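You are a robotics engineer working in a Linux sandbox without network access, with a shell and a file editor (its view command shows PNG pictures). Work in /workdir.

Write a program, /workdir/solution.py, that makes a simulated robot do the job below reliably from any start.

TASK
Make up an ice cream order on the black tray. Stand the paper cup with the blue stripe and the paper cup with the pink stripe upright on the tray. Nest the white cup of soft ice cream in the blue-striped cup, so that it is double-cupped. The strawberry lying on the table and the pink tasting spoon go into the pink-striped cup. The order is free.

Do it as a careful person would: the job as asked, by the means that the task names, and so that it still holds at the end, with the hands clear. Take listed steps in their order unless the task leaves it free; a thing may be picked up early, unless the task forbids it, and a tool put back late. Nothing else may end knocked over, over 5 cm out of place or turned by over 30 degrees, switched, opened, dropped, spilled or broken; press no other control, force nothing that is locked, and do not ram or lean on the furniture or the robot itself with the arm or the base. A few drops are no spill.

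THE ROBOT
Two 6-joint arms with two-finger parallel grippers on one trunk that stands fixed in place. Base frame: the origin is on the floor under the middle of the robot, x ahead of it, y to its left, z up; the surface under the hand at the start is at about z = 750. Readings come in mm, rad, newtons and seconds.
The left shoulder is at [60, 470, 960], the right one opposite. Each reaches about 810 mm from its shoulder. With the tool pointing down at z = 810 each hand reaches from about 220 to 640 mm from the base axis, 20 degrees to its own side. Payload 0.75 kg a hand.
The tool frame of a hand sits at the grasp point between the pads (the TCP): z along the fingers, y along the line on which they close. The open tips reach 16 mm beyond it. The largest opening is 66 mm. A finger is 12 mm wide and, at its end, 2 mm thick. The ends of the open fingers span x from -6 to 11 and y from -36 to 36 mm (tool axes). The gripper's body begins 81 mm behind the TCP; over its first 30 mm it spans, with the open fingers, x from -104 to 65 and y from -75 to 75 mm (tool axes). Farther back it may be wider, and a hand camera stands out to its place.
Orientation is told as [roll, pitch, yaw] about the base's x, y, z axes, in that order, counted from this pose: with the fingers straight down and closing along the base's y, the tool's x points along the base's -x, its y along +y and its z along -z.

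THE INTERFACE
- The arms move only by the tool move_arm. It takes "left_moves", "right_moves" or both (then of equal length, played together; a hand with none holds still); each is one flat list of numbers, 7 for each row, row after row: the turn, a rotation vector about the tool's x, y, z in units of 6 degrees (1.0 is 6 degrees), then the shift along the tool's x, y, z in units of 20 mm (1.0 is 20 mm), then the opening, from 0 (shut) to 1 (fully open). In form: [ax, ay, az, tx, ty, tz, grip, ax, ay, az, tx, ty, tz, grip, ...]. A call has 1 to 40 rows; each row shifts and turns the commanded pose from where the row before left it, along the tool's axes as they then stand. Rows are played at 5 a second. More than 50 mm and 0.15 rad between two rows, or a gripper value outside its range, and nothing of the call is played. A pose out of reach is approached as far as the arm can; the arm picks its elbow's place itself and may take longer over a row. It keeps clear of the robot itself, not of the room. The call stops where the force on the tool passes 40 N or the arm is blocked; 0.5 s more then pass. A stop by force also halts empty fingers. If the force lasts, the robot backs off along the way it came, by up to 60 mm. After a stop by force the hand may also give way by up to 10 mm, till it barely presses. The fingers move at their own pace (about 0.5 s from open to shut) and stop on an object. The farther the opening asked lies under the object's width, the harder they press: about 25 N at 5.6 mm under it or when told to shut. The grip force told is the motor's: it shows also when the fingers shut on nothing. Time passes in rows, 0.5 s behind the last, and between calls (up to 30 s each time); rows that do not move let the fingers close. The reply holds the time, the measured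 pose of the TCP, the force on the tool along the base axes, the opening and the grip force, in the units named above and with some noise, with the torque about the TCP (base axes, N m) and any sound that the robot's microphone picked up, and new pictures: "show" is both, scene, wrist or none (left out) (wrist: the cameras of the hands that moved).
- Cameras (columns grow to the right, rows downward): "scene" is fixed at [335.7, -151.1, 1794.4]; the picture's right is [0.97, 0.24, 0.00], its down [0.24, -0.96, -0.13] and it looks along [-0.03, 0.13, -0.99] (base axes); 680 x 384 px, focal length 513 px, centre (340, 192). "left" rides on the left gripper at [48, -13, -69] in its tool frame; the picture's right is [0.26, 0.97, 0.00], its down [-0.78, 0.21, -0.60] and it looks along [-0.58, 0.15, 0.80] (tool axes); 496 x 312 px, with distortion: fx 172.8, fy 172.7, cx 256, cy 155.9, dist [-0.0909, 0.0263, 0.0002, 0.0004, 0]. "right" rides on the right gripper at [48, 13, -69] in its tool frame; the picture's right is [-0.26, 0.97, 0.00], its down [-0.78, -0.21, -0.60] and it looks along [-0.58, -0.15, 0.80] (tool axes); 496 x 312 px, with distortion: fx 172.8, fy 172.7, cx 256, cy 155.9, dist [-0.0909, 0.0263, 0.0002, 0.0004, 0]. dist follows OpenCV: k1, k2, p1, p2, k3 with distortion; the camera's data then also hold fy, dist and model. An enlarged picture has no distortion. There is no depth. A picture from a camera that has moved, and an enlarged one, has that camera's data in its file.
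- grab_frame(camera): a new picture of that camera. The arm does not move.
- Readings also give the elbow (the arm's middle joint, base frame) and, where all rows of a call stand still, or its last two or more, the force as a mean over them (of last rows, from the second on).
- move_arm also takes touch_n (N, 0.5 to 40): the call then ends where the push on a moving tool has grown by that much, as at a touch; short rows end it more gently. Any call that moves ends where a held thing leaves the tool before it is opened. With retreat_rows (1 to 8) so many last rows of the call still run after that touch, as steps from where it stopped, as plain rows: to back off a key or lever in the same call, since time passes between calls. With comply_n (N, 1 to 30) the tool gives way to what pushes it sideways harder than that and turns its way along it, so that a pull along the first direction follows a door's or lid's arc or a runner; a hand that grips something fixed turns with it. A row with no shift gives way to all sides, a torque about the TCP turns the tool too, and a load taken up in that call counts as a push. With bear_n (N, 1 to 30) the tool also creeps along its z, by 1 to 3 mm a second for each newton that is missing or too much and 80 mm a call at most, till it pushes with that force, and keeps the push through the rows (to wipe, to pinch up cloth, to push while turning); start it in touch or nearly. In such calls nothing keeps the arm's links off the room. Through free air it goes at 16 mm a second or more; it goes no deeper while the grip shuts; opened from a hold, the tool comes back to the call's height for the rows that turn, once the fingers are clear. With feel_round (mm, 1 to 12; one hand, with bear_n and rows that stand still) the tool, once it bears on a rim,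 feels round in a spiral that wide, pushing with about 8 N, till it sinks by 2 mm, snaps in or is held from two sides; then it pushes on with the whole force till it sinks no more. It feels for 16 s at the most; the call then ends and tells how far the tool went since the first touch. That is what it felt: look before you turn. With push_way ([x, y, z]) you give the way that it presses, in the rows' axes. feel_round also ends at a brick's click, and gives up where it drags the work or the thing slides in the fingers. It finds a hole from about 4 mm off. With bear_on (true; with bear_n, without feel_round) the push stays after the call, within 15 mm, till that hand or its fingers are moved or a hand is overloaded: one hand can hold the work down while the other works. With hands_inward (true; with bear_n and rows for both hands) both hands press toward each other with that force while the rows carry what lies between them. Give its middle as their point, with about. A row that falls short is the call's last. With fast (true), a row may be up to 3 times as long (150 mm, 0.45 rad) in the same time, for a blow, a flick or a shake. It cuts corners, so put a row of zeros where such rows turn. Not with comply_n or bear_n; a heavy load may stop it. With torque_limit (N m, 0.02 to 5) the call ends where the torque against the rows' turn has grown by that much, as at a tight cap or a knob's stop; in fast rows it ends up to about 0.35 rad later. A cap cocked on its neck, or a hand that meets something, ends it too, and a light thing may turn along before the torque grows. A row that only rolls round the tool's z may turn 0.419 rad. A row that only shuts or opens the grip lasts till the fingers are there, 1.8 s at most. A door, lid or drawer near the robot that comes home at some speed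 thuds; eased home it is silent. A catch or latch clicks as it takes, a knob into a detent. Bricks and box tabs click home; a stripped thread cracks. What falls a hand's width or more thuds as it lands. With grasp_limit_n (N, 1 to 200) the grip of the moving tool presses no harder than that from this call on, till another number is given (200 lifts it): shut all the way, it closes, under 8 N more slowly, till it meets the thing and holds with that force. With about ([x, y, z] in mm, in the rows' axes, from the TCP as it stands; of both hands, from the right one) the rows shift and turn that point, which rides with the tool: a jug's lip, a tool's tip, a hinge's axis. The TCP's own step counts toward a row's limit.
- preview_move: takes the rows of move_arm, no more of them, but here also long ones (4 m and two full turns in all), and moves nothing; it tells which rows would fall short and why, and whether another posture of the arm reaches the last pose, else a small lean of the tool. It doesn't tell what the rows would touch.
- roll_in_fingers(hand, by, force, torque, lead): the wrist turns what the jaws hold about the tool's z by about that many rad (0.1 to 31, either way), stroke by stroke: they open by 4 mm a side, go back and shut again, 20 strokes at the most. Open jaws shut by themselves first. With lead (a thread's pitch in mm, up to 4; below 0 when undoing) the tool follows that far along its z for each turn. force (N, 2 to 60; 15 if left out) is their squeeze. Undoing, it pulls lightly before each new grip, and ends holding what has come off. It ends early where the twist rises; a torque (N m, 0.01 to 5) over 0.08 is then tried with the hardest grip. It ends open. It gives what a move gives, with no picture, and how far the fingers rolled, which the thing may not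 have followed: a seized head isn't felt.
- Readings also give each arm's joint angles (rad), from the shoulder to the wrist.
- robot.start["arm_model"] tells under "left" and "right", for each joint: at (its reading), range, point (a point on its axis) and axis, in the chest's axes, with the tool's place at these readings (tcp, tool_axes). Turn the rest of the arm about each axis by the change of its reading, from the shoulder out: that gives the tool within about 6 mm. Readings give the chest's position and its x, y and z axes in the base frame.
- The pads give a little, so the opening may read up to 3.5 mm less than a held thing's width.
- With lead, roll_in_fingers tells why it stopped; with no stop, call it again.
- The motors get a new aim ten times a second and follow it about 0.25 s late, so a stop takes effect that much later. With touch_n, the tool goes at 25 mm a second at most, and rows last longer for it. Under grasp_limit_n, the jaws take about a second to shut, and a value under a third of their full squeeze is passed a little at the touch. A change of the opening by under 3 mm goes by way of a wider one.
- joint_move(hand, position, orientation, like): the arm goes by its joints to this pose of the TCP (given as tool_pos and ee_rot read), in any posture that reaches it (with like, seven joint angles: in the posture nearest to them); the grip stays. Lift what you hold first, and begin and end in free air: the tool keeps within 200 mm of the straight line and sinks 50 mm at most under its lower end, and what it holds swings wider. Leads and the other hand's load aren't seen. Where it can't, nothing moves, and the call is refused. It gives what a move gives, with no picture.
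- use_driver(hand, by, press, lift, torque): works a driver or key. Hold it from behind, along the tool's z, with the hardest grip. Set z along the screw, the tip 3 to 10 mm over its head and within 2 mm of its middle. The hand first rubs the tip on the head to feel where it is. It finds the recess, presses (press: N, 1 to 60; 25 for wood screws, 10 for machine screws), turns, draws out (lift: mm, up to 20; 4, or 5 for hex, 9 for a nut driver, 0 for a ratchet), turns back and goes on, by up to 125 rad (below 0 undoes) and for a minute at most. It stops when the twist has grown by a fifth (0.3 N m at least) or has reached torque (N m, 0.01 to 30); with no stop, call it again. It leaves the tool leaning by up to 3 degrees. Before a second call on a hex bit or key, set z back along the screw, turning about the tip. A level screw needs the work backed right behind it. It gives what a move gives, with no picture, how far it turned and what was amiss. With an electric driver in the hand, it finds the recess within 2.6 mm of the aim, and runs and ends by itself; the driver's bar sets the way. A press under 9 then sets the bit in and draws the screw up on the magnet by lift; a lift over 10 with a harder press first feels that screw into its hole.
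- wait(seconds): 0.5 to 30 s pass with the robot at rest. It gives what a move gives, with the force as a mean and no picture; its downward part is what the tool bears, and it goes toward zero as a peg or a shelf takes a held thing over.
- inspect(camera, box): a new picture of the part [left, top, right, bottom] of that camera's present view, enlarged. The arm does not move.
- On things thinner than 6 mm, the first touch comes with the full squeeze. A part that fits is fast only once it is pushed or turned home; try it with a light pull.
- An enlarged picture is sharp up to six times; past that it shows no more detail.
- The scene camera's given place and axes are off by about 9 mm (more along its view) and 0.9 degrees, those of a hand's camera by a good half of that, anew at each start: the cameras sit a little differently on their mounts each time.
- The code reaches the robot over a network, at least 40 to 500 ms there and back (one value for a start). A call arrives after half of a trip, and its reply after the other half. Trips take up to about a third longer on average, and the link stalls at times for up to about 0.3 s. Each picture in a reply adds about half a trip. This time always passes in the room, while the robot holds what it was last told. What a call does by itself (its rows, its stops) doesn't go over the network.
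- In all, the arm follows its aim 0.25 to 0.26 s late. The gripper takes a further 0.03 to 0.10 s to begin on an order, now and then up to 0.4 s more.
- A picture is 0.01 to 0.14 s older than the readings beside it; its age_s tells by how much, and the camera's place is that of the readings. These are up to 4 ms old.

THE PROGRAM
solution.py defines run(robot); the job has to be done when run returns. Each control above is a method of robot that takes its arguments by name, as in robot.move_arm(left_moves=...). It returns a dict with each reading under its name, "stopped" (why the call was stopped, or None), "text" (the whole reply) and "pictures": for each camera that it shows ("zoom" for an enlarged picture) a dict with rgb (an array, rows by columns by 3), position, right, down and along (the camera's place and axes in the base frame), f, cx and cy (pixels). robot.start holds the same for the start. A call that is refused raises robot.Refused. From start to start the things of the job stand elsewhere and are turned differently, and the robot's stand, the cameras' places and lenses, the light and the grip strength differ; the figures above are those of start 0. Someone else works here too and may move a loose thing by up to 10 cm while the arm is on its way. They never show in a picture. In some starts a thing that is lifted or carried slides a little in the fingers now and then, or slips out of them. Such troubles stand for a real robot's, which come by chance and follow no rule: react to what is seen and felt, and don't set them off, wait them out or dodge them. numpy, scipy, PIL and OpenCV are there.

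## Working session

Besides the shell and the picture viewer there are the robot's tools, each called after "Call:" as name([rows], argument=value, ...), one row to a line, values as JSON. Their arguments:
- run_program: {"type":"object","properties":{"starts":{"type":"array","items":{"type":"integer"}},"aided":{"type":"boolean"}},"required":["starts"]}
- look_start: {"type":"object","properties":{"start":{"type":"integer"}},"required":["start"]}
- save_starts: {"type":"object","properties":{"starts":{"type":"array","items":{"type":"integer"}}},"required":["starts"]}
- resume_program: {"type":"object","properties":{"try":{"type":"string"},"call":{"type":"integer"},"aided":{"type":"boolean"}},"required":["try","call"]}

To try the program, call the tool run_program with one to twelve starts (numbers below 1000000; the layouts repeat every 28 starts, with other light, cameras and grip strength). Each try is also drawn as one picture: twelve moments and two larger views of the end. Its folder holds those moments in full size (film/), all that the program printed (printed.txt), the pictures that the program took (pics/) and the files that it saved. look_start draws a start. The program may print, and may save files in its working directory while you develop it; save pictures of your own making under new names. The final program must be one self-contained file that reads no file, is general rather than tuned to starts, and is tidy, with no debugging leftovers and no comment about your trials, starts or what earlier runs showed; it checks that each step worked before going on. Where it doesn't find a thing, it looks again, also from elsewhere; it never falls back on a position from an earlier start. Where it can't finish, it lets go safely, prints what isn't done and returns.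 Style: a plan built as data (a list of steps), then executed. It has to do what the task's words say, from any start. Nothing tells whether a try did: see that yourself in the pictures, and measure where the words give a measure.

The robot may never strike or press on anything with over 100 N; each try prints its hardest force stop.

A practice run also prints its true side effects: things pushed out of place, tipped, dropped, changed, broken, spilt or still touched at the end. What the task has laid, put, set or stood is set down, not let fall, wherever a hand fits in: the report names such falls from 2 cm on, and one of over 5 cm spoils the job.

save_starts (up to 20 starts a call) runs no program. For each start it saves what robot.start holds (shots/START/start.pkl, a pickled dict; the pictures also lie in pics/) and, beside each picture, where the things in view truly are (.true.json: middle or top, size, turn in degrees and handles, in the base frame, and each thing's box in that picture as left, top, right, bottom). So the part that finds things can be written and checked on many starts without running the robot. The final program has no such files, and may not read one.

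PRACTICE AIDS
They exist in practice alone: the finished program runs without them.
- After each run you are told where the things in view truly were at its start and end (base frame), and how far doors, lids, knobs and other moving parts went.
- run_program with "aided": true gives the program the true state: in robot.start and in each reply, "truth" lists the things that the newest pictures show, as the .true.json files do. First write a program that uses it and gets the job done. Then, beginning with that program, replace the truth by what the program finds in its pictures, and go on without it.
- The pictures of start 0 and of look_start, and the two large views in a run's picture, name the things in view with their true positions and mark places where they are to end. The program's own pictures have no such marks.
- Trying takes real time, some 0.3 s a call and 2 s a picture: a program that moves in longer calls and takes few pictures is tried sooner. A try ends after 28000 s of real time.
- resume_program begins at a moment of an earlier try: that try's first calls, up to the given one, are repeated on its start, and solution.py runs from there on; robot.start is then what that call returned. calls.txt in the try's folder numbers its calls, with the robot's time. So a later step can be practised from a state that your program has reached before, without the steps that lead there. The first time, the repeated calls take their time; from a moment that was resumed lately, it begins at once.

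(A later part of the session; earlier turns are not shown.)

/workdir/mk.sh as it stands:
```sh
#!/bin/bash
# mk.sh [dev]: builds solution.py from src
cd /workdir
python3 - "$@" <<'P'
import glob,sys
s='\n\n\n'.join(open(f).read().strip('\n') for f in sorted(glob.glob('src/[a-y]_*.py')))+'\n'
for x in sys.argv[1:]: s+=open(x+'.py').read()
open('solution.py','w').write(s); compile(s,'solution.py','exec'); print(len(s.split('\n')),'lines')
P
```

```bash
cd /workdir; cat src/h_plan.py
```

```text
JOINTS_LOW = np.array([-2.2, -1.7, 0.55, -2.95, 0.2, -2.95])
JOINTS_HIGH = np.array([2.2, 1.17, 2.8, 2.95, 2.1, 2.95])
FLAT_THINGS = Block(0, 0, 0, 2000, 2000, 0, CLUTTER)


def fixtures(arm):
    """The plate that the arms stand on, and their feet."""
    x, y, _ = arm.shift
    return [Block(x - 100, y, 0, 276, 620, 0, 837)] + [Block(*(shoulder[:2] + [x, y]), 0, 0, 0, radius, top)
                                                       for shoulder in SHOULDER.values() for radius, top in ((105, 880), (70, 1040))]


def clearance(points, blocks):
    """The least distance, up to 60 mm, from each set of points (..., M, 3) to the blocks."""
    least = np.full(points.shape[:-2], 60.0)
    low, high = points.reshape(-1, 3).min(0) - 60, points.reshape(-1, 3).max(0) + 60
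    for block in blocks:
        size = np.hypot(block.half_x, block.half_y) + block.radius
        if block.top > low[2] and (block[:2] > low[:2] - size).all() and (block[:2] < high[:2] + size).all():
            flat = np.abs((points[..., :2] - block[:2]) @ about_z(block.yaw)[:2, :2]) - (block.half_x, block.half_y)
            beside = np.hypot(*np.moveaxis(np.maximum(flat, 0), -1, 0)) + np.minimum(flat.max(-1), 0) - block.radius
            above = points[..., 2] - block.top
            distance = np.where(np.minimum(beside, above) > 0, np.hypot(beside, above), np.maximum(beside, above))
            least = np.minimum(least, distance.min(-1))
    return least


def posture_cost(q):
    """Grows toward the joints' ends and toward full stretch; infinite beyond them."""
    margin = np.minimum(q - JOINTS_LOW, JOINTS_HIGH - q)
    cost = (np.maximum(1 - margin[..., 3:] / 0.3, 0) ** 2).sum(-1) + (np.maximum(stretch(q) - 515, 0) / 30) ** 2
    return np.where((margin > 0).all(-1) & (stretch(q) < 589), cost + 0.1 * np.abs(q[..., 3]), np.inf)


def pose_costs(world, arm, poses, width, moving=None, near=None, load=np.zeros((0, 3)), slack=0.0):
    """What speaks against each pose and its ways in and out: the posture, and how close the hand comes to
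    things. Fingers and load may come close to the things in `near`, and then to the table as well. Poses
    that are worse than the best by more than `slack` may be left infinite."""
    stops = poses.tcp + np.array([0 * poses.tcp, poses.way_in, poses.way_out])
    costs = poses.cost + posture_cost(arm.joints(stops, poses.axes)).max(0)
    fingers = finger_points(width).reshape(-1, 3)
    everything = world.blocks([moving]) + fixtures(arm) + [FLAT_THINGS]
    others = everything if near is None else world.blocks([moving, *near]) + fixtures(arm)
    result = np.full(len(costs), np.inf)
    order = np.argsort(costs)[:np.isfinite(costs).sum()]
    for part in (order[k:k + 16] for k in range(0, len(order), 16)):
        if costs[part[0]] > result.min() + slack:
            break
        at, axes = stops[:, part], poses.axes[part]
        room = np.minimum(clearance(carried(HAND_BODY, at, axes), everything), clearance(carried(fingers, at, axes), others)).min(0)
        if len(load):
            room = np.minimum(room, clearance(carried(load, at[:2], axes), others).min(0))
        result[part] = np.where(room > 5, costs[part] + (np.maximum(26 - room, 0) / 10) ** 2, np.inf)
    return result


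def turning_from(q, arm, poses, weight, free=0.0):
    """The poses, each dearer by how much farther than `free` the joints have to turn from q to get there."""
    turning = np.abs(arm.joints(poses.tcp, poses.axes) - q).max(-1)
    return poses._replace(cost=poses.cost + weight * np.maximum(np.nan_to_num(turning) - free, 0))


def way_through(arm, corners, goal):
    """Poses along five corners, one a row. The tool turns between the second and the fourth as its joints
    would, except that a cup stays upright, and it is drawn in where the arm would be too stretched."""
    spin = 1.3 * max(angle_between(arm.pose[1], forward(arm.side, goal, arm.lean)[1]), np.abs(goal - arm.q)[3:].max())
    corners = np.column_stack([corners, [0, 0, 0.5, 1, 1]])
    rows = []
    for a, b in zip(corners, corners[1:]):
        count = max(np.linalg.norm(b[:3] - a[:3]) / (15 if arm.held else 24), (b[3] - a[3]) * spin / 0.12)
        rows += list(np.linspace(a, b, int(count) + 2)[int(a[3] == 0.5 or count < 0.5):])
    tcp, share = np.split(np.array(rows), [3], axis=1)
    axes = forward(arm.side, arm.q + share * (goal - arm.q), arm.lean)[1]
    if isinstance(arm.held, Cup):
        axes = turn(turning_onto(axes @ arm.grip.axes[2], UP)) @ axes
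    wrist = tcp - arm.shift - HAND * axes[..., 2] - SHOULDER[arm.side]
    allowed = np.sqrt(np.maximum(max(545, stretch(arm.q), stretch(goal)) ** 2 - wrist[:, 2:] ** 2, 0))
    tcp[:, :2] -= wrist[:, :2] * np.maximum(1 - allowed / np.linalg.norm(wrist[:, :2], axis=1, keepdims=True), 0)
    return tcp, axes


def route(world, arm, tcp, axes):
    """Joint angles, one a row, of a way to a pose that keeps clear of everything: low with something in
    the hand, so that it can't fall far, and over everything with an empty hand. None if there is no way."""
    here, goal = arm.pose[0], arm.joints(tcp, axes)
    points = arm.hand()
    blocks = world.blocks([arm.held]) + fixtures(arm) + [FLAT_THINGS]
    distance, (low, high) = np.linalg.norm((tcp - here)[:2]), sorted((here[2], tcp[2]))
    aside = np.cross(UP, tcp - here) / max(distance, 1)
    liked = low if arm.held else (low + high) / 2 if distance < 130 else max((low + high) / 2, TABLE + 160)
    options = [(height, swerve) for height in {low, liked, *(high + np.array([0, 15, 35, 60, 90, 125, 165]))}
               for swerve in (0, -40, 40, -90, 90, -150, 150)] * bool(np.isfinite(goal).all())
    lowest, highest = np.minimum(JOINTS_LOW - 0.08, arm.q - 0.03), np.maximum(JOINTS_HIGH + 0.04, arm.q + 0.03)
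    best = -12, None
    for height, swerve in sorted(options, key=lambda option: abs(option[0] - liked) * (4 if arm.held else 2) + abs(option[1])):
        rise = height if height >= high else low
        corners = [here, [*here[:2], max(here[2], rise)], np.append((here + tcp)[:2] / 2, height) + swerve * aside,
                   [*tcp[:2], max(tcp[2], rise)], tcp]
        if not arm.held and height < high and distance >= 130:
            corners[1][2], corners[3][2] = max(here[2], height), max(tcp[2], height)
        way = way_through(arm, np.array(corners), goal)
        q = arm.joints(*way)
        if (q > lowest).all() and (q < highest).all() and np.abs(np.diff(q, axis=0)).max() < 0.3:
            room = clearance(carried(points, *way), blocks)
            needed = [room[k] - 3 + 0.12 * np.linalg.norm(way[0] - way[0][k], axis=1) for k in (0, -1)]
            spare = (room - np.minimum(np.min(needed, 0), 19)).min()
            if spare >= 0:
                return q
            best = max(best, (spare, q), key=lambda option: option[0])
    return best[1]


def detour(world, arm, tcp, axes):
    """A route in two legs, through a pose at which the joints have turned about half way. None if there is none."""
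    places = np.vstack([level_grid((300, -400), (630, 401), TABLE + height, 80.0).reshape(-1, 3) for height in (150, 240)])
    places, turned = np.repeat(places, len(AROUND), 0), about_z(np.tile(AROUND, len(places))) @ arm.pose[1]
    poses = Pose(places, turned, 0 * places, 0 * places, (places[:, 2] - TABLE) / 100)
    poses = turning_from((arm.q + arm.joints(tcp, axes)) / 2, arm, poses, 3)
    costs = pose_costs(world, arm, poses, arm.opening, arm.held, load=arm.load(), slack=np.inf)
    for k in np.argsort(costs)[:min(np.isfinite(costs).sum(), 20)]:
        first = route(world, arm, places[k], turned[k])
        if first is not None:
            halfway = copy.copy(arm)
            halfway.read_q = first[-1] - arm.offsets
            second = route(world, halfway, tcp, axes)
            if second is not None:
                return np.vstack([first, second])
    return None


def share_shown(arm, marks, tcp, axes):
    """The share of the marks that the hand camera shows from each pose."""
    local = ((marks - tcp[:, None]) @ axes - arm.mount[0]) @ arm.mount[1]
    free = cv2.erode(arm.open_view(), np.ones((9, 9), np.uint8), borderValue=0)
    shown = cv2.remap(free, arm.camera.pixels_of_local(local).astype(np.float32), None, cv2.INTER_NEAREST)
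    return (shown * (local[..., 2] > 0.3 * np.linalg.norm(local, axis=-1))).mean(1)


def vantage(world, arm, thing, tcp, axes, slant, least_distance):
    """A pose near the given one from which the hand camera sees the whole of a thing, or None."""
    marks = thing.marks()[::2]
    slants, azimuths, distances = (a.ravel() for a in np.meshgrid(
        np.radians(np.arange(slant[0], slant[1] + 1, 8)), AROUND, least_distance + np.array([0, 35, 75, 125, 190])))
    cameras = marks.mean(0) + distances[:, None] * circle(np.sin(slants), np.cos(slants), azimuths)
    sight_lines = marks[::3, None] + np.linspace(0.1, 0.8, 8)[:, None] * (cameras[:, None, None] - marks[::3, None])
    blocks = world.blocks([thing, thing.holder, arm.held, world["tray"]]) + fixtures(arm)
    costs = distances / 150 + (np.maximum(slants - 1, 0) / 0.3) ** 2
    costs += 5 * (clearance(sight_lines, blocks) < 0).mean(1)
    options = []
    for share in [0] if isinstance(arm.held, Cup) else [0, 0.5, 1]:
        for yaw in (0, -0.5, 0.5, -1.2, 1.2):
            there = about_z(yaw) @ turn(share * turning_onto(axes[:, 2], -UP)) @ axes
            places = cameras - there @ arm.mount[0]
            hidden = 1 - share_shown(arm, marks, places, there)
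            cost = costs + 15 * hidden + np.linalg.norm(places - tcp, axis=1) / 70 + 1.5 * angle_between(there, axes)
            options += [Pose(places[k], there, np.zeros(3), np.zeros(3), cost[k]) for k in np.nonzero(hidden < 0.25)[0]]
    if options:
        poses = turning_from(arm.joints(tcp, axes), arm, turning_from(arm.q, arm, stacked(options), 0.8), 1.2, free=1.5)
        costs = pose_costs(world, arm, poses, arm.opening, arm.held, load=arm.load())
        return options[costs.argmin()] if costs.min() < np.inf else None


# A step of the plan: that arm moves the thing to a spot in the target's frame.
Step = namedtuple("Step", "side thing target spot")
Choice = namedtuple("Choice", "cost pose grip placing", defaults=(None, None, None))


def best_placing(world, arm, step, grip, q, free=0.0):
    """The cheapest way to set down what the hand holds, coming from the joint angles q."""
    thing, target = world[step.thing], world[step.target]
    poses = turning_from(q, arm, thing.placings(grip, target, step.spot), 0.7, free)
    load = (thing.body - grip.tcp) @ grip.axes
    costs = pose_costs(world, arm, poses, thing.open_width, thing, [target, target.holder], load)
    return Choice(costs.min(), chosen(poses, costs.argmin()))


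def best_pick(world, arm, step, weight=0.0):
    """The cheapest way to pick a thing up from which the step can be finished. Each grip is tried once
    for each sector in which the wrist may stand."""
    thing = world[step.thing]
    numbers, poses = thing.picks()
    costs = pose_costs(world, arm, turning_from(arm.q, arm, poses, weight), thing.open_width, near=[thing, thing.holder], slack=5)
    joints, best, tried = arm.joints(poses.tcp, poses.axes), Choice(np.inf), defaultdict(set)
    for k in np.argsort(costs):
        if costs[k] >= best.cost or len(tried) == 20:
            break
        sector = joints[k, 5] // 2
        if sector not in tried[numbers[k]]:
            tried[numbers[k]].add(sector)
            grip = chosen(thing.grips, numbers[k])
            placing = best_placing(world, arm, step, grip, joints[k], free=2.5)
            if costs[k] + placing.cost < best.cost:
                best = Choice(costs[k] + placing.cost, chosen(poses, k), grip, placing.pose)
    return best


JOBS = {"spoon": "pink cup", "strawberry": "pink cup", "pink cup": "tray", "blue cup": "tray", "white cup": "blue cup"}
ASIDE = "pink cup aside"
ORDERS = [order for pink in (["spoon", "strawberry", "pink cup"], ["spoon", "pink cup", "strawberry"],
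                             ["pink cup", "spoon", "strawberry"], [ASIDE, "spoon", "strawberry", "pink cup"])
          for order in (pink + ["blue cup", "white cup"], ["blue cup", "white cup"] + pink)]
TRAY_SPOTS = [np.array([along, across, 0.0]) for along in (-72, -36, 0, 36, 72) for across in (0, -26, 26)]
UNDONE = 1000.0


def jobs_left(world):
    return [name for name, target in JOBS.items() if world[name].place is None or world[name].holder is not world[target]]


def free_spots(world, thing, middle):
    """Spots on the table with room for a thing, the best first."""
    spots = level_grid((300, -330), (541, 331), 0.0, 30.0).reshape(-1, 3)
    room = clearance(spots[:, None] + TABLE * UP + circle(RIM_RADIUS, 0.0, AROUND), world.blocks([thing]))
    costs = np.linalg.norm(spots[:, :2] - middle[:2], axis=1) - 5 * room
    return [spots[k] for k in np.argsort(costs) if room[k] > 15]


def cheapest(world, arms, steps):
    """The cheapest of some steps: its cost, a list with it, and the world after it."""
    choices = [(best_pick(world, arms[step.side], step), step) for step in steps]
    choice, step = min(choices, key=lambda pair: pair[0].cost, default=(Choice(np.inf), None))
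    if choice.cost == np.inf:
        return UNDONE, [], world
    world = copy.deepcopy(world)
    world.note_move(world[step.thing], world[step.target], choice.grip, choice.pose, choice.placing)
    if isinstance(world[step.thing], Spoon) and isinstance(world[step.target], Cup):
        step = step._replace(spot=circle(1, 0, world[step.thing].yaw))
    return choice.cost, [step], world


def plan_job(world, arms, job, spots):
    """Cost, steps and outcome of one job. What no arm can do alone, one puts between the arms for the other."""
    name = "pink cup" if job == ASIDE else job
    if world[name].place is None or world[JOBS[name]].place is None or world["white cup"].holder is world[name]:
        return UNDONE, [], world
    direct = [Step(side, name, JOBS[name], spots.get(name, NESTING * UP)) for side in arms]
    cost, steps, outcome = cheapest(world, arms, direct * (job != ASIDE))
    if steps:
        return cost, steps, outcome
    between = free_spots(world, world[name], np.array([370, 0]))[:1]
    cost, steps, outcome = cheapest(world, arms, [Step(side, name, "table", spot) for spot in between for side in arms])
    more, further, outcome = cheapest(outcome, arms, direct) if steps and job != ASIDE else (0, [], outcome)
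    return (cost + more + 5, steps + further, outcome) if cost + more < UNDONE else (UNDONE, [], world)


def tray_arrangements(world, arms):
    """Pairs of spots on the tray for the two cups, those that are far apart and easy to reach first."""
    tray = world["tray"]

    def reach_cost(thing, spot):
        costs = [UNDONE]
        for grip in (chosen(thing.grips, k) for k in range(len(thing.grips.cost))):
            poses = thing.placings(grip, tray, spot)
            costs += [grip.cost + posture_cost(arm.joints(poses.tcp, poses.axes)).min() + max(SIGN[side] * thing.place[1] / 50, 0)
                      for side, arm in arms.items()]
        return min(costs)

    def options(cup, *contents):
        if tray.place is None or cup.place is None:
            return [(0, TRAY_SPOTS[0])]
        spots = [(cup.place - tray.place) @ about_z(tray.yaw) * [1, 1, 0]] if cup.holder is tray else TRAY_SPOTS
        return [(abs(spot[1]) / 60 + sum(reach_cost(thing, spot) for thing in (cup, *contents) if thing.place is not None), spot)
                for spot in spots]

    blues = options(world["blue cup"], world["white cup"])
    pairs = [(one + other + (max(130 - np.linalg.norm(pink - blue), 0) / 20) ** 2, {"pink cup": pink, "blue cup": blue})
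             for one, pink in options(world["pink cup"]) for other, blue in blues]
    return [spots for _, spots in sorted(pairs, key=lambda pair: pair[0])]


def build_plan(world, arms, jobs):
    """The list of steps that does as many of the jobs as can be done, in the easiest order."""
    plans = []
    for spots in tray_arrangements(world, arms)[:9]:
        known = {(): (0.0, [], world)}
        for rank, order in enumerate(ORDERS):
            order = tuple(job for job in order if job in jobs or job == ASIDE and "pink cup" in jobs)
            for k, job in enumerate(order):
                if order[:k + 1] not in known:
                    cost, steps, state = known[order[:k]]
                    more, further, state = plan_job(state, arms, job, spots)
                    known[order[:k + 1]] = cost + more, steps + further, state
            plans.append((known[order][0] + 0.3 * rank, known[order][1]))
            if plans[-1][0] < 1.5 * len(jobs):
                return plans[-1][1]
        if min(cost for cost, _ in plans) < 4 * len(jobs):
            break
    return min(plans, key=lambda plan: plan[0])[1]
```

```bash
cd /workdir; cat src/i_work.py; cat dev.py tip.py
```

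```text
# Poses for the left hand, mirrored for the right: x, y, z and the heading in which its camera looks.
PARKED = (300, 500, 1050, -0.3)
OVERLOOKS = [(270, 300, 960, -0.65), (470, 260, 970, -0.5), (300, 130, 970, 0.3), (330, 400, 970, 0.2)]
MOVED, MOVED_AT_MOST = 8.0, 100.0


def mirrored(side, station):
    x, y, z, heading = station
    return np.array([x, -SIGN[side] * y, z]), tool_axes(-SIGN[side] * heading, 0)


class Worker:
    """Looks over the table and carries out steps, one arm at a time, with the other one parked."""

    def __init__(self, robot):
        self.robot, self.world, self.stripe_offset = robot, World(), None
        self.arms = {side: Arm(robot, side) for side in SIGN}
        self.busy = self.way_back = self.overview = None

    def way_to(self, arm, tcp, axes):
        path = route(self.world, arm, tcp, axes)
        if path is None:
            path = detour(self.world, arm, tcp, axes)
        if path is None:
            raise Trouble(f"the {arm.side} arm finds no free way to {np.round(tcp)}")
        return path

    def travel(self, arm, tcp, axes):
        arm.follow(self.way_to(arm, tcp, axes))

    def approach(self, arm, thing, tcp, axes, watch):
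        """Travels to a pose near a thing. Where the hand could meet the thing if that had been moved, it goes
        row by row with a look before each. It stops, and returns False, if the thing has left its place."""
        path = self.way_to(arm, tcp, axes)
        places, turned = forward(arm.side, np.vstack([arm.q, path]), arm.lean)
        anywhere = [block._replace(radius=block.radius + MOVED_AT_MOST) for block in thing.blocks() if watch]
        exposed = (clearance(carried(arm.hand(), places + arm.shift, turned), anywhere)[1:] < 8) & (np.diff(places[:, 2]) < 6)
        done = 0
        for row in np.nonzero(exposed)[0]:
            if row and share_shown(arm, thing.marks(), places[row:row + 1] + arm.shift, turned[row]) > 0.6:
                arm.follow(path[done:row])
                done = row
                if not self.in_place(arm, thing):
                    return False
        arm.follow(path[done:])
        arm.settle(tcp, axes, 3, 2)
        return True

    def take_turn(self, arm):
        """Parks every arm but this one."""
        for other in self.arms.values():
            if other.command is None:
                other.jump(*mirrored(other.side, PARKED))
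            elif other is self.busy and other is not arm:
                self.travel(other, *mirrored(other.side, PARKED))
        self.busy = arm

    def scene(self):
        """A picture from the scene camera, with its true pose and without the parts that an arm hides."""
        self.overview = view = View(self.robot.grab_frame(camera="scene")["pictures"]["scene"])
        for arm in self.arms.values():
            for body in arm.bodies():
                view.usable[view.covered_by(body)] = 0
        offset = level_by_stripes(view, np.array([500.0, 0]), np.array([350, 600]), 0.015, 10)
        if self.stripe_offset is None:
            self.stripe_offset = offset
        elif offset is not None:
            view.place[0] += stripe_slip(self.stripe_offset - offset)
        return view

    def enlarged(self, point):
        """The scene camera's view of a point and its surroundings, five times as large."""
        view = self.overview
        size = np.array(view.rgb.shape[1::-1])
        corner = np.clip(view.pixels(point) - size / 10, 0, size * 0.8)
        zoom = View(self.robot.inspect(camera="scene", box=np.append(corner, corner + size / 5).astype(int).tolist())["pictures"]["zoom"])
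        zoom.place, zoom.axes = view.place, view.axes
        return zoom

    def look_at(self, arm, thing, tcp, axes, slant=None):
        """Finds a thing anew with the hand camera, from near a pose and else from farther off. Till then
        the hand keeps clear of wherever the thing may have been moved to."""
        for distance in (130, 230, 320):
            thing.leeway = MOVED_AT_MOST * (thing.holder is self.world["table"] or not arm.held and isinstance(thing, Cup))
            pose = vantage(self.world, arm, thing, tcp, axes, slant or thing.slant, distance)
            path = pose and route(self.world, arm, pose.tcp, pose.axes)
            thing.leeway = 0.0
            if path is not None:
                arm.follow(path)
                if thing.sight(arm.look(self.stripe_offset), self.world, thing.place, MOVED_AT_MOST + 15):
                    return True
        return False

    def glance(self, but):
        """Notes from the scene camera where the things on the table are now."""
        view, world = self.scene(), self.world
        for thing in world.values():
            if thing.place is not None and thing is not but and thing.holder is world["table"]:
                thing.sight(view, world, thing.place, MOVED_AT_MOST + 15)

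    def align(self, arm, view):
        """Brings the arm's y, which the stripes don't tell, into line with that of the cups already found."""
        for kind in ("empty", "full"):
            misses = [cup.place[1] - foot[1] for cup in self.world.cups() if cup.kind == kind and view.grain(cup.place) < 4.5
                      for foot, _ in cup.sightings(view, cup.place, 22, cup.place[2])[:1] if abs(cup.place[0] - foot[0]) < 8]
            if misses:
                arm.shift[1] += np.median(misses)
                view.place[1] += np.median(misses)
                return

    def survey(self):
        """Finds all things afresh: with the scene camera, then with the hand cameras from more and more places."""
        self.take_turn(None)
        self.world = world = World()
        view = self.scene()
        world.take_in(view)
        berry = world["strawberry"]
        if berry.place is not None and not isinstance(berry.holder, Cup):
            berry.sight(self.enlarged(berry.place), world, berry.place, 30)
        for number, station in enumerate(OVERLOOKS):
            for arm in self.arms.values():
                if world.missing() or not arm.sightings:
                    self.take_turn(arm)
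                    self.travel(arm, *mirrored(arm.side, station))
                    view = arm.look(self.stripe_offset)
                    self.align(arm, view)
                    if number:
                        world.take_in(view)
                    self.tell_cups_apart(arm, view, 650 if number else 480)
                    self.look_into_pink_cup(arm)
                    self.follow_traces(arm, view if number else self.overview)

    def tell_cups_apart(self, arm, view, farthest):
        """Looks at the stripes of the cups on this arm's side."""
        world = self.world
        cups = [cup for cup in [*world.other_cups, world["white cup"]]
                if cup.place is not None and 0 <= -SIGN[arm.side] * cup.place[1] < farthest]
        for cup in sorted(cups, key=lambda cup: (isinstance(cup, IceCream), abs(cup.place[1]))):
            if world["blue cup"].place is None or world["pink cup"].place is None and cup.kind == "empty":
                if not (view.grain(cup.place) < 2.5 and cup.sight(view, world, cup.place, 20) and cup.colour):
                    self.look_at(arm, cup, *arm.pose, slant=(40, 56))
                world.name_cups()

    def look_into_pink_cup(self, arm):
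        world, pink = self.world, self.world["pink cup"]
        if pink.place is not None and world.missing(Loose):
            view = self.enlarged(pink.place + 50 * UP)
            for thing in world.missing(Loose):
                thing.sight(view, world, pink.place, 300)
        if pink.place is not None and world.missing(Loose) and SIGN[arm.side] * pink.place[1] < 60:
            if self.look_at(arm, pink, *arm.pose, slant=(0, 24)):
                view = arm.look(self.stripe_offset)
                for thing in world.missing(Loose):
                    thing.sight(view, world, pink.place, 300)

    def follow_traces(self, arm, view):
        """Looks from above wherever a picture shows the colour of a missing thing, but not its whole shape."""
        for thing in self.world.missing(Loose):
            for place, yaw, _ in thing.shapes_in(view, self.world)[:2]:
                if thing.place is None and SIGN[arm.side] * place[1] < 60:
                    thing.place, thing.yaw, thing.holder = place, yaw, self.world.base_at(place)
                    if not self.look_at(arm, thing, *arm.pose, slant=(0, 24)):
                        thing.place = thing.holder = None

    def in_place(self, arm, thing):
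        """Takes a last look at a thing, from where the hand is about to go in."""
        if isinstance(thing, Tray):
            place = thing.place
            seen = thing.sight(self.scene(), self.world, place, 0)
            if np.linalg.norm(thing.place - place) > 3 * MOVED:
                raise Trouble("the tray is no longer where it was")
            return seen and np.linalg.norm(thing.place - place) < 1.5 * MOVED
        return thing is self.world["table"] or thing.shows_in_place(arm.look(self.stripe_offset))

    def close_in(self, arm, thing, choose):
        """Goes in to the pose at a thing that `choose` finds best. It looks on the way, chooses anew if its load
        has slid, and goes back to look again if a look doesn't show the thing in its place. Where the thing
        turns out not to have moved, that look is not trusted a second time."""
        def choice():
            result = choose()
            if result.cost == np.inf:
                raise Trouble(f"the {arm.side} hand can't get at the {thing.name}")
            return result, result.pose

        arrived = True
        for attempt in range(4):
            before, holder, unmoved = thing.place, thing.holder, False
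            if isinstance(thing, (Cup, Loose)):
                _, pose = choice()
                if not (self.look_at(arm, thing, pose.tcp + pose.way_in, pose.axes) and thing.holder is holder):
                    raise Trouble(f"the {thing.name} is no longer where it was")
                unmoved = attempt and np.linalg.norm(thing.place - before) < MOVED
            for _ in range(3):
                (best, pose), grip, aimed_at = choice(), arm.grip, thing.place
                arrived = self.approach(arm, thing, pose.tcp + pose.way_in, pose.axes, watch=arrived or not unmoved)
                self.check_hold(arm)
                if arm.grip is grip or not arrived:
                    break
            if arrived and (self.in_place(arm, thing) or unmoved):
                pose = pose._replace(tcp=pose.tcp + thing.place - aimed_at)
                self.way_back = pose.tcp + pose.way_in, pose.axes
                arm.settle(*self.way_back, 3, 2)
                arm.line(pose.tcp, pose.axes, 9)
                arm.settle(pose.tcp, pose.axes, 1.5, 3)
                return best._replace(pose=pose)
        raise Trouble(f"the {thing.name} can't be seen in its place")

    def go_out(self, arm, pose):
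        self.way_back = pose.tcp + pose.way_out, pose.axes
        arm.line(*self.way_back, 10)
        arm.settle(*self.way_back, 6, 2)
        self.way_back = None

    def carry_out(self, step):
        world, arm = self.world, self.arms[step.side]
        thing, target = world[step.thing], world[step.target]
        self.take_turn(arm)
        arm.free_width = thing.open_width
        arm.open_to(thing.open_width)
        pick = self.close_in(arm, thing, lambda: best_pick(world, arm, step, 0.7))
        thing.grasp(arm, pick.grip)
        arm.held, arm.grip = thing, pick.grip
        self.go_out(arm, pick.pose)
        self.check_hold(arm)
        self.glance(but=thing)
        placing = self.put_down(arm, step)
        world.note_move(thing, target, arm.grip, pick.pose, placing)
        if not (self.look_at(arm, thing, *arm.pose) and thing.holder is target):
            raise Trouble(f"the {thing.name} didn't end up where it should")

    def check_hold(self, arm):
        if arm.held and not arm.holds():
            raise Trouble(f"the {arm.held.name} isn't in the {arm.side} hand")

    def put_down(self, arm, step):
        thing, target = arm.held, self.world[step.target]
        arm.free_width = thing.width_to_let_go(arm.opening, target)
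        pose = self.close_in(arm, target, lambda: best_placing(self.world, arm, step, arm.grip, arm.q)).pose
        arm.held, self.way_back = None, (pose.tcp + pose.way_out, pose.axes)
        thing.release(arm, target)
        self.go_out(arm, pose)
        return pose

    def set_aside(self, arm):
        """Backs out, and sets down on the table what the hand still holds."""
        if arm.held and not arm.holds():
            arm.held = None
        if not arm.held:
            arm.open_to(arm.free_width)
        if self.way_back:
            way_back, self.way_back = self.way_back, None
            arm.line(*way_back, 10)
        if arm.held:
            for spot in free_spots(self.world, arm.held, arm.pose[0]):
                step = Step(arm.side, arm.held.name, "table", spot)
                cost, pose, *_ = best_placing(self.world, arm, step, arm.grip, arm.q)
                if cost < 9 and route(self.world, arm, pose.tcp + pose.way_in, pose.axes) is not None:
                    self.put_down(arm, step)
                    break

    def let_go(self):
        """After trouble: frees the hand and raises it clear. Tells whether the hand is free."""
        arm = self.busy
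        for _ in range(3 if arm else 0):
            try:
                self.set_aside(arm)
                tcp, axes = arm.pose
                arm.line(np.append(tcp[:2], max(tcp[2], TABLE + 150)), axes, 15)
                break
            except Trouble as trouble:
                print(f"While letting go: {trouble}.")
        return not (arm and arm.held)


def run(robot):
    worker, failures = Worker(robot), Counter()
    for _ in range(12):
        step = None
        try:
            worker.survey()
            plan = build_plan(worker.world, worker.arms, [job for job in jobs_left(worker.world) if failures[job] < 4])
            if not plan:
                worker.take_turn(None)
                break
            for step in plan:
                worker.carry_out(step)
        except Trouble as trouble:
            print(f"Trying again: {trouble}.")
            failures[step and step.thing] += 1
            if not worker.let_go():
                break
    for job in jobs_left(worker.world):
        print(f"Not done: the {job} is not in its place ({JOBS[job]}).")


# ---- development logging ----
import pickle, time, traceback
np.set_printoptions(precision=1, suppress=True, linewidth=220)
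import builtins
LOGFILE = open("log.txt", "w")
def print(*a, **k):
    builtins.print(*a, file=LOGFILE, flush=True)
    if a and str(a[0]).startswith(("Trying", "Not done", "While", "wall")): builtins.print(*a)
D = dict(views=[], last=None, n=0, truth=[], log=[])
NAMES = {'blue cup': 'blue striped paper cup', 'pink cup': 'pink striped paper cup', 'white cup': 'small white ice cream cup', 'strawberry': 'strawberry', 'tray': 'serving tray', 'spoon': 'tasting spoon'}
def truth_of(name, near=None):
    c = [t for t in D['truth'] if t['name'] == NAMES.get(name) or name == 'cup' and 'cup' in t['name']]
    if name == 'spoon' and near is None: near = np.array([300, 0, 750])
    if near is not None: c.sort(key=lambda t: np.linalg.norm(np.array(t['centre'][:2]) - near[:2]))
    return c[0] if c else None
class Logged:
    def __init__(s, r): s._r = r; s.start = r.start; s.Refused = r.Refused
    def __getattr__(s, n):
        f = getattr(s._r, n)
        def g(**k):
            rep = f(**k); D['n'] += 1; D['last'] = rep
            if rep.get('pictures'): D['truth'] = rep.get('truth', [])
            if rep.get('stopped'): print('   !! call', D['n'], n, rep['stopped'][:200])
            for line in rep['text'].split('\n'):
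                if 'sound' in line or 'heard' in line or 'thud' in line: print('   !! call', D['n'], line[:200])
            D['log'].append((n, k, {a: b for a, b in rep.items() if a not in ('pictures', 'arm_model')}))
            return rep
        return g
def keep(v, name, **k):
    v.number = len(D['views']); D['views'].append(dict(view={a: b for a, b in v.__dict__.items() if a != 'tints'}, truth=D['truth'], name=f"{len(D['views'])} c{D['n']} {name}", **k))
def patch(cls, name):
    old = getattr(cls, name)
    def deco(f):
        setattr(cls, name, lambda *a, **k: f(old, *a, **k))
    return deco
@patch(Arm, 'look')
def _(old, arm, off):
    n = len(arm.sightings); before = arm.pose[0]; v = old(arm, off)
    keep(v, arm.side, pose=arm.pose, opening=arm.opening, mount=arm.mount, held=arm.held and arm.held.name, grip=arm.held and tuple(arm.grip))
    msg = f"  [{v.number} c{D['n']}] {arm.side} look at tcp {arm.pose[0]} " + (f"corr {arm.pose[0]-before}" if len(arm.sightings) > n else 'NOT LEVELLED')
    if arm.held:
        t = truth_of(arm.held.name, arm.pose[0]); att = arm.pose[1] @ arm.grip.axes.T
        mid = arm.pose[0] - att @ arm.grip.tcp + att[:, 2] * {'white cup': 54, 'spoon': 0, 'strawberry': 0}.get(arm.held.name, 35.5)
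        if t: msg += f" | held {arm.held.name} model-true {mid - t['centre']} tilt {t['tilt']} op {arm.opening} sq {arm.squeeze}"
    print(msg); return v
@patch(Arm, 'holds')
def _(old, arm):
    before = arm.grip; D['snap'] = D['held'] = None; r = old(arm)
    if D['snap'] is None and arm.held.name != 'x': arm.snapshot()
    t = truth_of(arm.held.name, arm.pose[0]); att = arm.pose[1] @ arm.grip.axes.T
    mid = arm.pose[0] - att @ arm.grip.tcp + att[:, 2] * {'white cup': 54, 'spoon': 0, 'strawberry': 0}.get(arm.held.name, 35.5)
    print(f"  [{D['snap'].number} c{D['n']}] holds {arm.held.name}: {r} {D['held']} refit {arm.grip.tcp - before.tcp} turn {np.degrees(angle_between(arm.grip.axes, before.axes)):.0f} op {arm.opening} sq {arm.squeeze} tcp {arm.pose[0]}" + (f" model-true {mid - t['centre']} tilt {t['tilt']} vs {np.degrees(np.arccos(att[2, 2])):.0f}" if t else ''))
    return r
@patch(Arm, 'snapshot')
def _(old, arm):
    v = D['snap'] = old(arm); keep(v, arm.side + ' snap', pose=arm.pose, opening=arm.opening, mount=arm.mount, held=arm.held and arm.held.name, grip=arm.held and tuple(arm.grip)); return v
@patch(Arm, 'pinch_up')
def _(old, arm, *a, **kw):
    n = len(D['log']); p = arm.pose[0] - arm.read_pose[0]; print('    pinch from', arm.pose[0]); old(arm, *a, **kw)
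    for _, k, r in D['log'][n:]: print('       ', r[arm.side + '_tool_pos'] + p, 'F', r[arm.side + '_contact_force'], 'op', r[arm.side + '_opening'], r[arm.side + '_gripper_force'], 't', r['clock'])
@patch(Worker, 'scene')
def _(old, w):
    v = old(w); keep(v, 'scene'); print(f"  [{v.number} c{D['n']}] scene, offset", w.stripe_offset); return v
@patch(Worker, 'enlarged')
def _(old, w, point):
    v = old(w, point); keep(v, 'zoom'); return v
def logged_sight(old, thing, view, world, middle, reach):
    D['score'] = None; before = thing.place; ok = old(thing, view, world, middle, reach)
    t = truth_of(thing.name, thing.place); msg = f"      {thing.name}: " + ('found' if ok else 'NOT FOUND') + f" {D['score']}"
    if ok: msg += f" {thing.place} in {thing.holder and thing.holder.name} {getattr(thing, 'colour', '') if thing.name == 'cup' else ''}" + ('' if before is None else f" moved {np.linalg.norm(thing.place - before):.1f}")
    if ok and t and not isinstance(thing.holder, Cup) or ok and t and isinstance(thing, Cup):
        msg += f" err {(thing.place - t['centre'])[:2]}"
        if not isinstance(thing, Cup): msg += f" yaw err {(np.degrees(thing.yaw) - t['yaw'] + 90 * isinstance(thing, Tray) + 180) % 360 - 180:.0f}"
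    if t and (not ok or t['tilt'] > 3 or isinstance(thing.holder, Cup)): msg += f" true {t['centre']} tilt {t['tilt']} z {t['foot_top_z']}"
    print(msg); return ok
for c in (Tray, Cup, IceCream, Loose): patch(c, 'sight')(logged_sight)
_find_cups, _find_shapes, _fit_tray, _area = find_cups, find_shapes, fit_tray, area_in_cup
def find_cups(*a):
    r = _find_cups(*a); D['score'] = [round(float(c[1]), 2) for c in r[:3]]; return r
def find_shapes(*a):
    r = _find_shapes(*a); D['score'] = [round(float(c[2]), 2) for c in r[:3]]; return r
def fit_tray(*a):
    r = _fit_tray(*a); D['score'] = round(float(r[1]), 2); return r
def area_in_cup(*a):
    r = _area(*a); D['score'] = (D['score'], int(r)); return r
@patch(Worker, 'carry_out')
def _(old, w, step):
    print(f"STEP {step.side} {step.thing} -> {step.target} {step.spot} (call {D['n']}, t {D['last'].get('clock')})"); return old(w, step)
@patch(Worker, 'survey')
def _(old, w):
    print(f"SURVEY (call {D['n']})"); old(w); print('   missing', [t.name for t in w.world.missing()], 'left', jobs_left(w.world), 'others', [c.place[:2] for c in w.world.other_cups], 'shift', [a.shift for a in w.arms.values()], 'lean', [np.degrees(Rotation.from_matrix(a.lean).as_rotvec()[:2]) for a in w.arms.values()])
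@patch(Arm, 'fingers')
def _(old, arm, width, rows=3, **k):
    r = old(arm, width, rows, **k); tilt = np.degrees(np.arccos(-arm.pose[1][2, 2]))
    print(f"    c{D['n']} fingers {width:.0f}: opening {arm.opening} squeeze {arm.squeeze} tcp {arm.pose[0]} tilt {tilt:.0f} stretch {stretch(arm.q):.0f}"); return r
@patch(Arm, 'settle')
def _(old, arm, tcp, axes, tol, tries):
    e = arm.pose[0] - tcp; old(arm, tcp, axes, tol, tries)
    if np.linalg.norm(arm.pose[0] - tcp) > 1.5 * tol or np.linalg.norm(e) > 7: print(f"    c{D['n']} settle({tol}) {e} -> {arm.pose[0] - tcp}")
_fhc = fit_held_cup
def fit_held_cup(view, foot, att, *a):
    f, at, s = r = _fhc(view, foot, att, *a); D['held'] = f"s{s:.2f} d{(f - foot) @ att} r{np.degrees(Rotation.from_matrix(att.T @ at).as_rotvec()[:2]).round()}"; return r
_fit_cup = fit_cup
def fit_cup(*a):
    r = _fit_cup(*a); D['fit'] = (r[0] - a[1], round(float(r[1]), 2)); return r
@patch(Worker, 'in_place')
def _(old, w, arm, thing):
    D['fit'] = None; r = old(w, arm, thing); t = truth_of(thing.name, thing.place)
    print(f"      in place {thing.name}: {r} {D['fit']}", t and (thing.place - t['centre'])[:2]); return r
_climb = climb
def climb(*a):
    r = _climb(*a)
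    if D.get('rel'):
        t = truth_of('white cup'); arm = D['rel']
        print(f"      [{D['snap'].number} c{D['n']}] release fit {r[1]:.2f} d {r[0] - a[1]} at {r[0]} tcp {arm.pose[0]} sq {arm.squeeze}", t and (t['centre'], t['tilt']))
    return r
@patch(IceCream, 'release')
def _(old, thing, arm, target):
    D['rel'] = arm
    try: return old(thing, arm, target)
    finally: D['rel'] = None
@patch(Cup, 'note_handle')
def _(old, cup, view):
    before = cup.handle; old(cup, view); t = truth_of('spoon', cup.place)
    if cup.handle is not None and t: print(f"      handle end {cup.handle[-1]} {'KEPT' if before is cup.handle else ''} was {None if before is None else before[-1]} middle err {(cup.place + cup.handle[0] - t['centre'])}")
@patch(Worker, 'approach')
def _(old, w, arm, thing, *a, **k):
    n = len(D['views']); r = old(w, arm, thing, *a, **k); print(f"    approach {thing.name}: {r} looks {len(D['views']) - n} {k}"); return r
_run = run
def run(robot):
    t = time.time()
    for side in SIGN:
        if robot.start[side + '_opening'] < 64 and robot.start[side + '_gripper_force'] < 1:
            r = robot.move_arm(**{side + '_moves': [0, 0, 0, 0, 0, 0, 1] * 5}, show='wrist'); p = robot.start.setdefault('pictures', {}); p.update(r['pictures']); robot.start.update(r); robot.start['pictures'] = p
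    for side in SIGN:
        if side not in robot.start.setdefault('pictures', {}): robot.start['pictures'].update(robot.grab_frame(camera=side)['pictures'])
    try: _run(Logged(robot))
    finally:
        pickle.dump(D['views'], open('views.pkl', 'wb')); pickle.dump(D['log'], open('log.pkl', 'wb')); print('wall', round(time.time() - t), 'calls', D['n'])

# practice only: lays cups on their sides
def lay_down(w, name, rng, spot=None):
    world = w.world; thing = world[name]
    spots = free_spots(world, thing, np.array([rng.uniform(330, 520), thing.place[1] * rng.uniform(0, 1)]))
    for sp in spots[:6]:
        cost, steps, _ = cheapest(world, w.arms, [Step(s, name, 'table', sp) for s in SIGN])
        if steps: break
    step = steps[0]; arm = w.arms[step.side]; w.take_turn(arm); arm.free_width = thing.open_width; arm.open_to(thing.open_width)
    pick = w.close_in(arm, thing, lambda: best_pick(world, arm, step, 0.7)); thing.grasp(arm, pick.grip)
    arm.held, arm.grip = thing, pick.grip; w.go_out(arm, pick.pose)
    for _ in range(40):
        poses = thing.placings(arm.grip, world['table'], step.spot); costs = pose_costs(world, arm, poses, thing.open_width, thing, load=arm.load(), slack=3)
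        k = rng.choice(np.nonzero(costs < costs.min() + 2)[0]) if np.isfinite(costs.min()) else None
        pose = best_placing(world, arm, step, arm.grip, arm.q).pose if k is None else chosen(poses, k)
        tcp = pose.tcp + 45 * UP; flat = pose.axes[:, 1] * [1, 1, 0]; flat /= np.linalg.norm(flat)
        cands = [turn(s * 1.05 * flat) @ pose.axes for s in (1, -1)]
        axes = min(cands, key=lambda a: a[2, 2])
        if np.isfinite(posture_cost(arm.joints(tcp, axes))) and posture_cost(arm.joints(tcp, axes)) < 2 and route(world, arm, tcp, pose.axes) is not None: break
    w.travel(arm, tcp, pose.axes); arm.line(tcp, axes, 10)
    low = (tcp + arm.load() @ axes.T)[:, 2].min() - TABLE - 4
    arm.line(tcp - low * UP, axes, 10); arm.held = None; arm.open_to(thing.open_width)
    arm.line(arm.pose[0] - 60 * axes[:, 2] + 40 * UP, axes, 8); arm.line(np.append(arm.pose[0][:2], 930), axes, 15)
    thing.place = thing.holder = None
    print('LAID', name, 'call', D['n'])
_survey = Worker.survey
def survey(w):
    _survey(w)
    if not D.get('laid'):
        D['laid'] = True; rng = np.random.default_rng(int(abs(w.robot.start['left_joint angles'][0]) * 1e6 + abs(w.stripe_offset or 0) * 1e3))
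        for name in TIPPED(rng): lay_down(w, name, rng)
        AFTER(w); _survey(w)
Worker.survey = survey
def TIPPED(rng): return [['white cup'], ['white cup'], ['pink cup'], ['blue cup']][rng.integers(4)]
def AFTER(w): pass
```

```bash
cd /workdir; ./mk.sh; cp solution.py clean_v8.py; rm -rf src_v8; cp -r src src_v8; python3 -m pyflakes solution.py 2>/dev/null | head
```

```text
1857 lines
```

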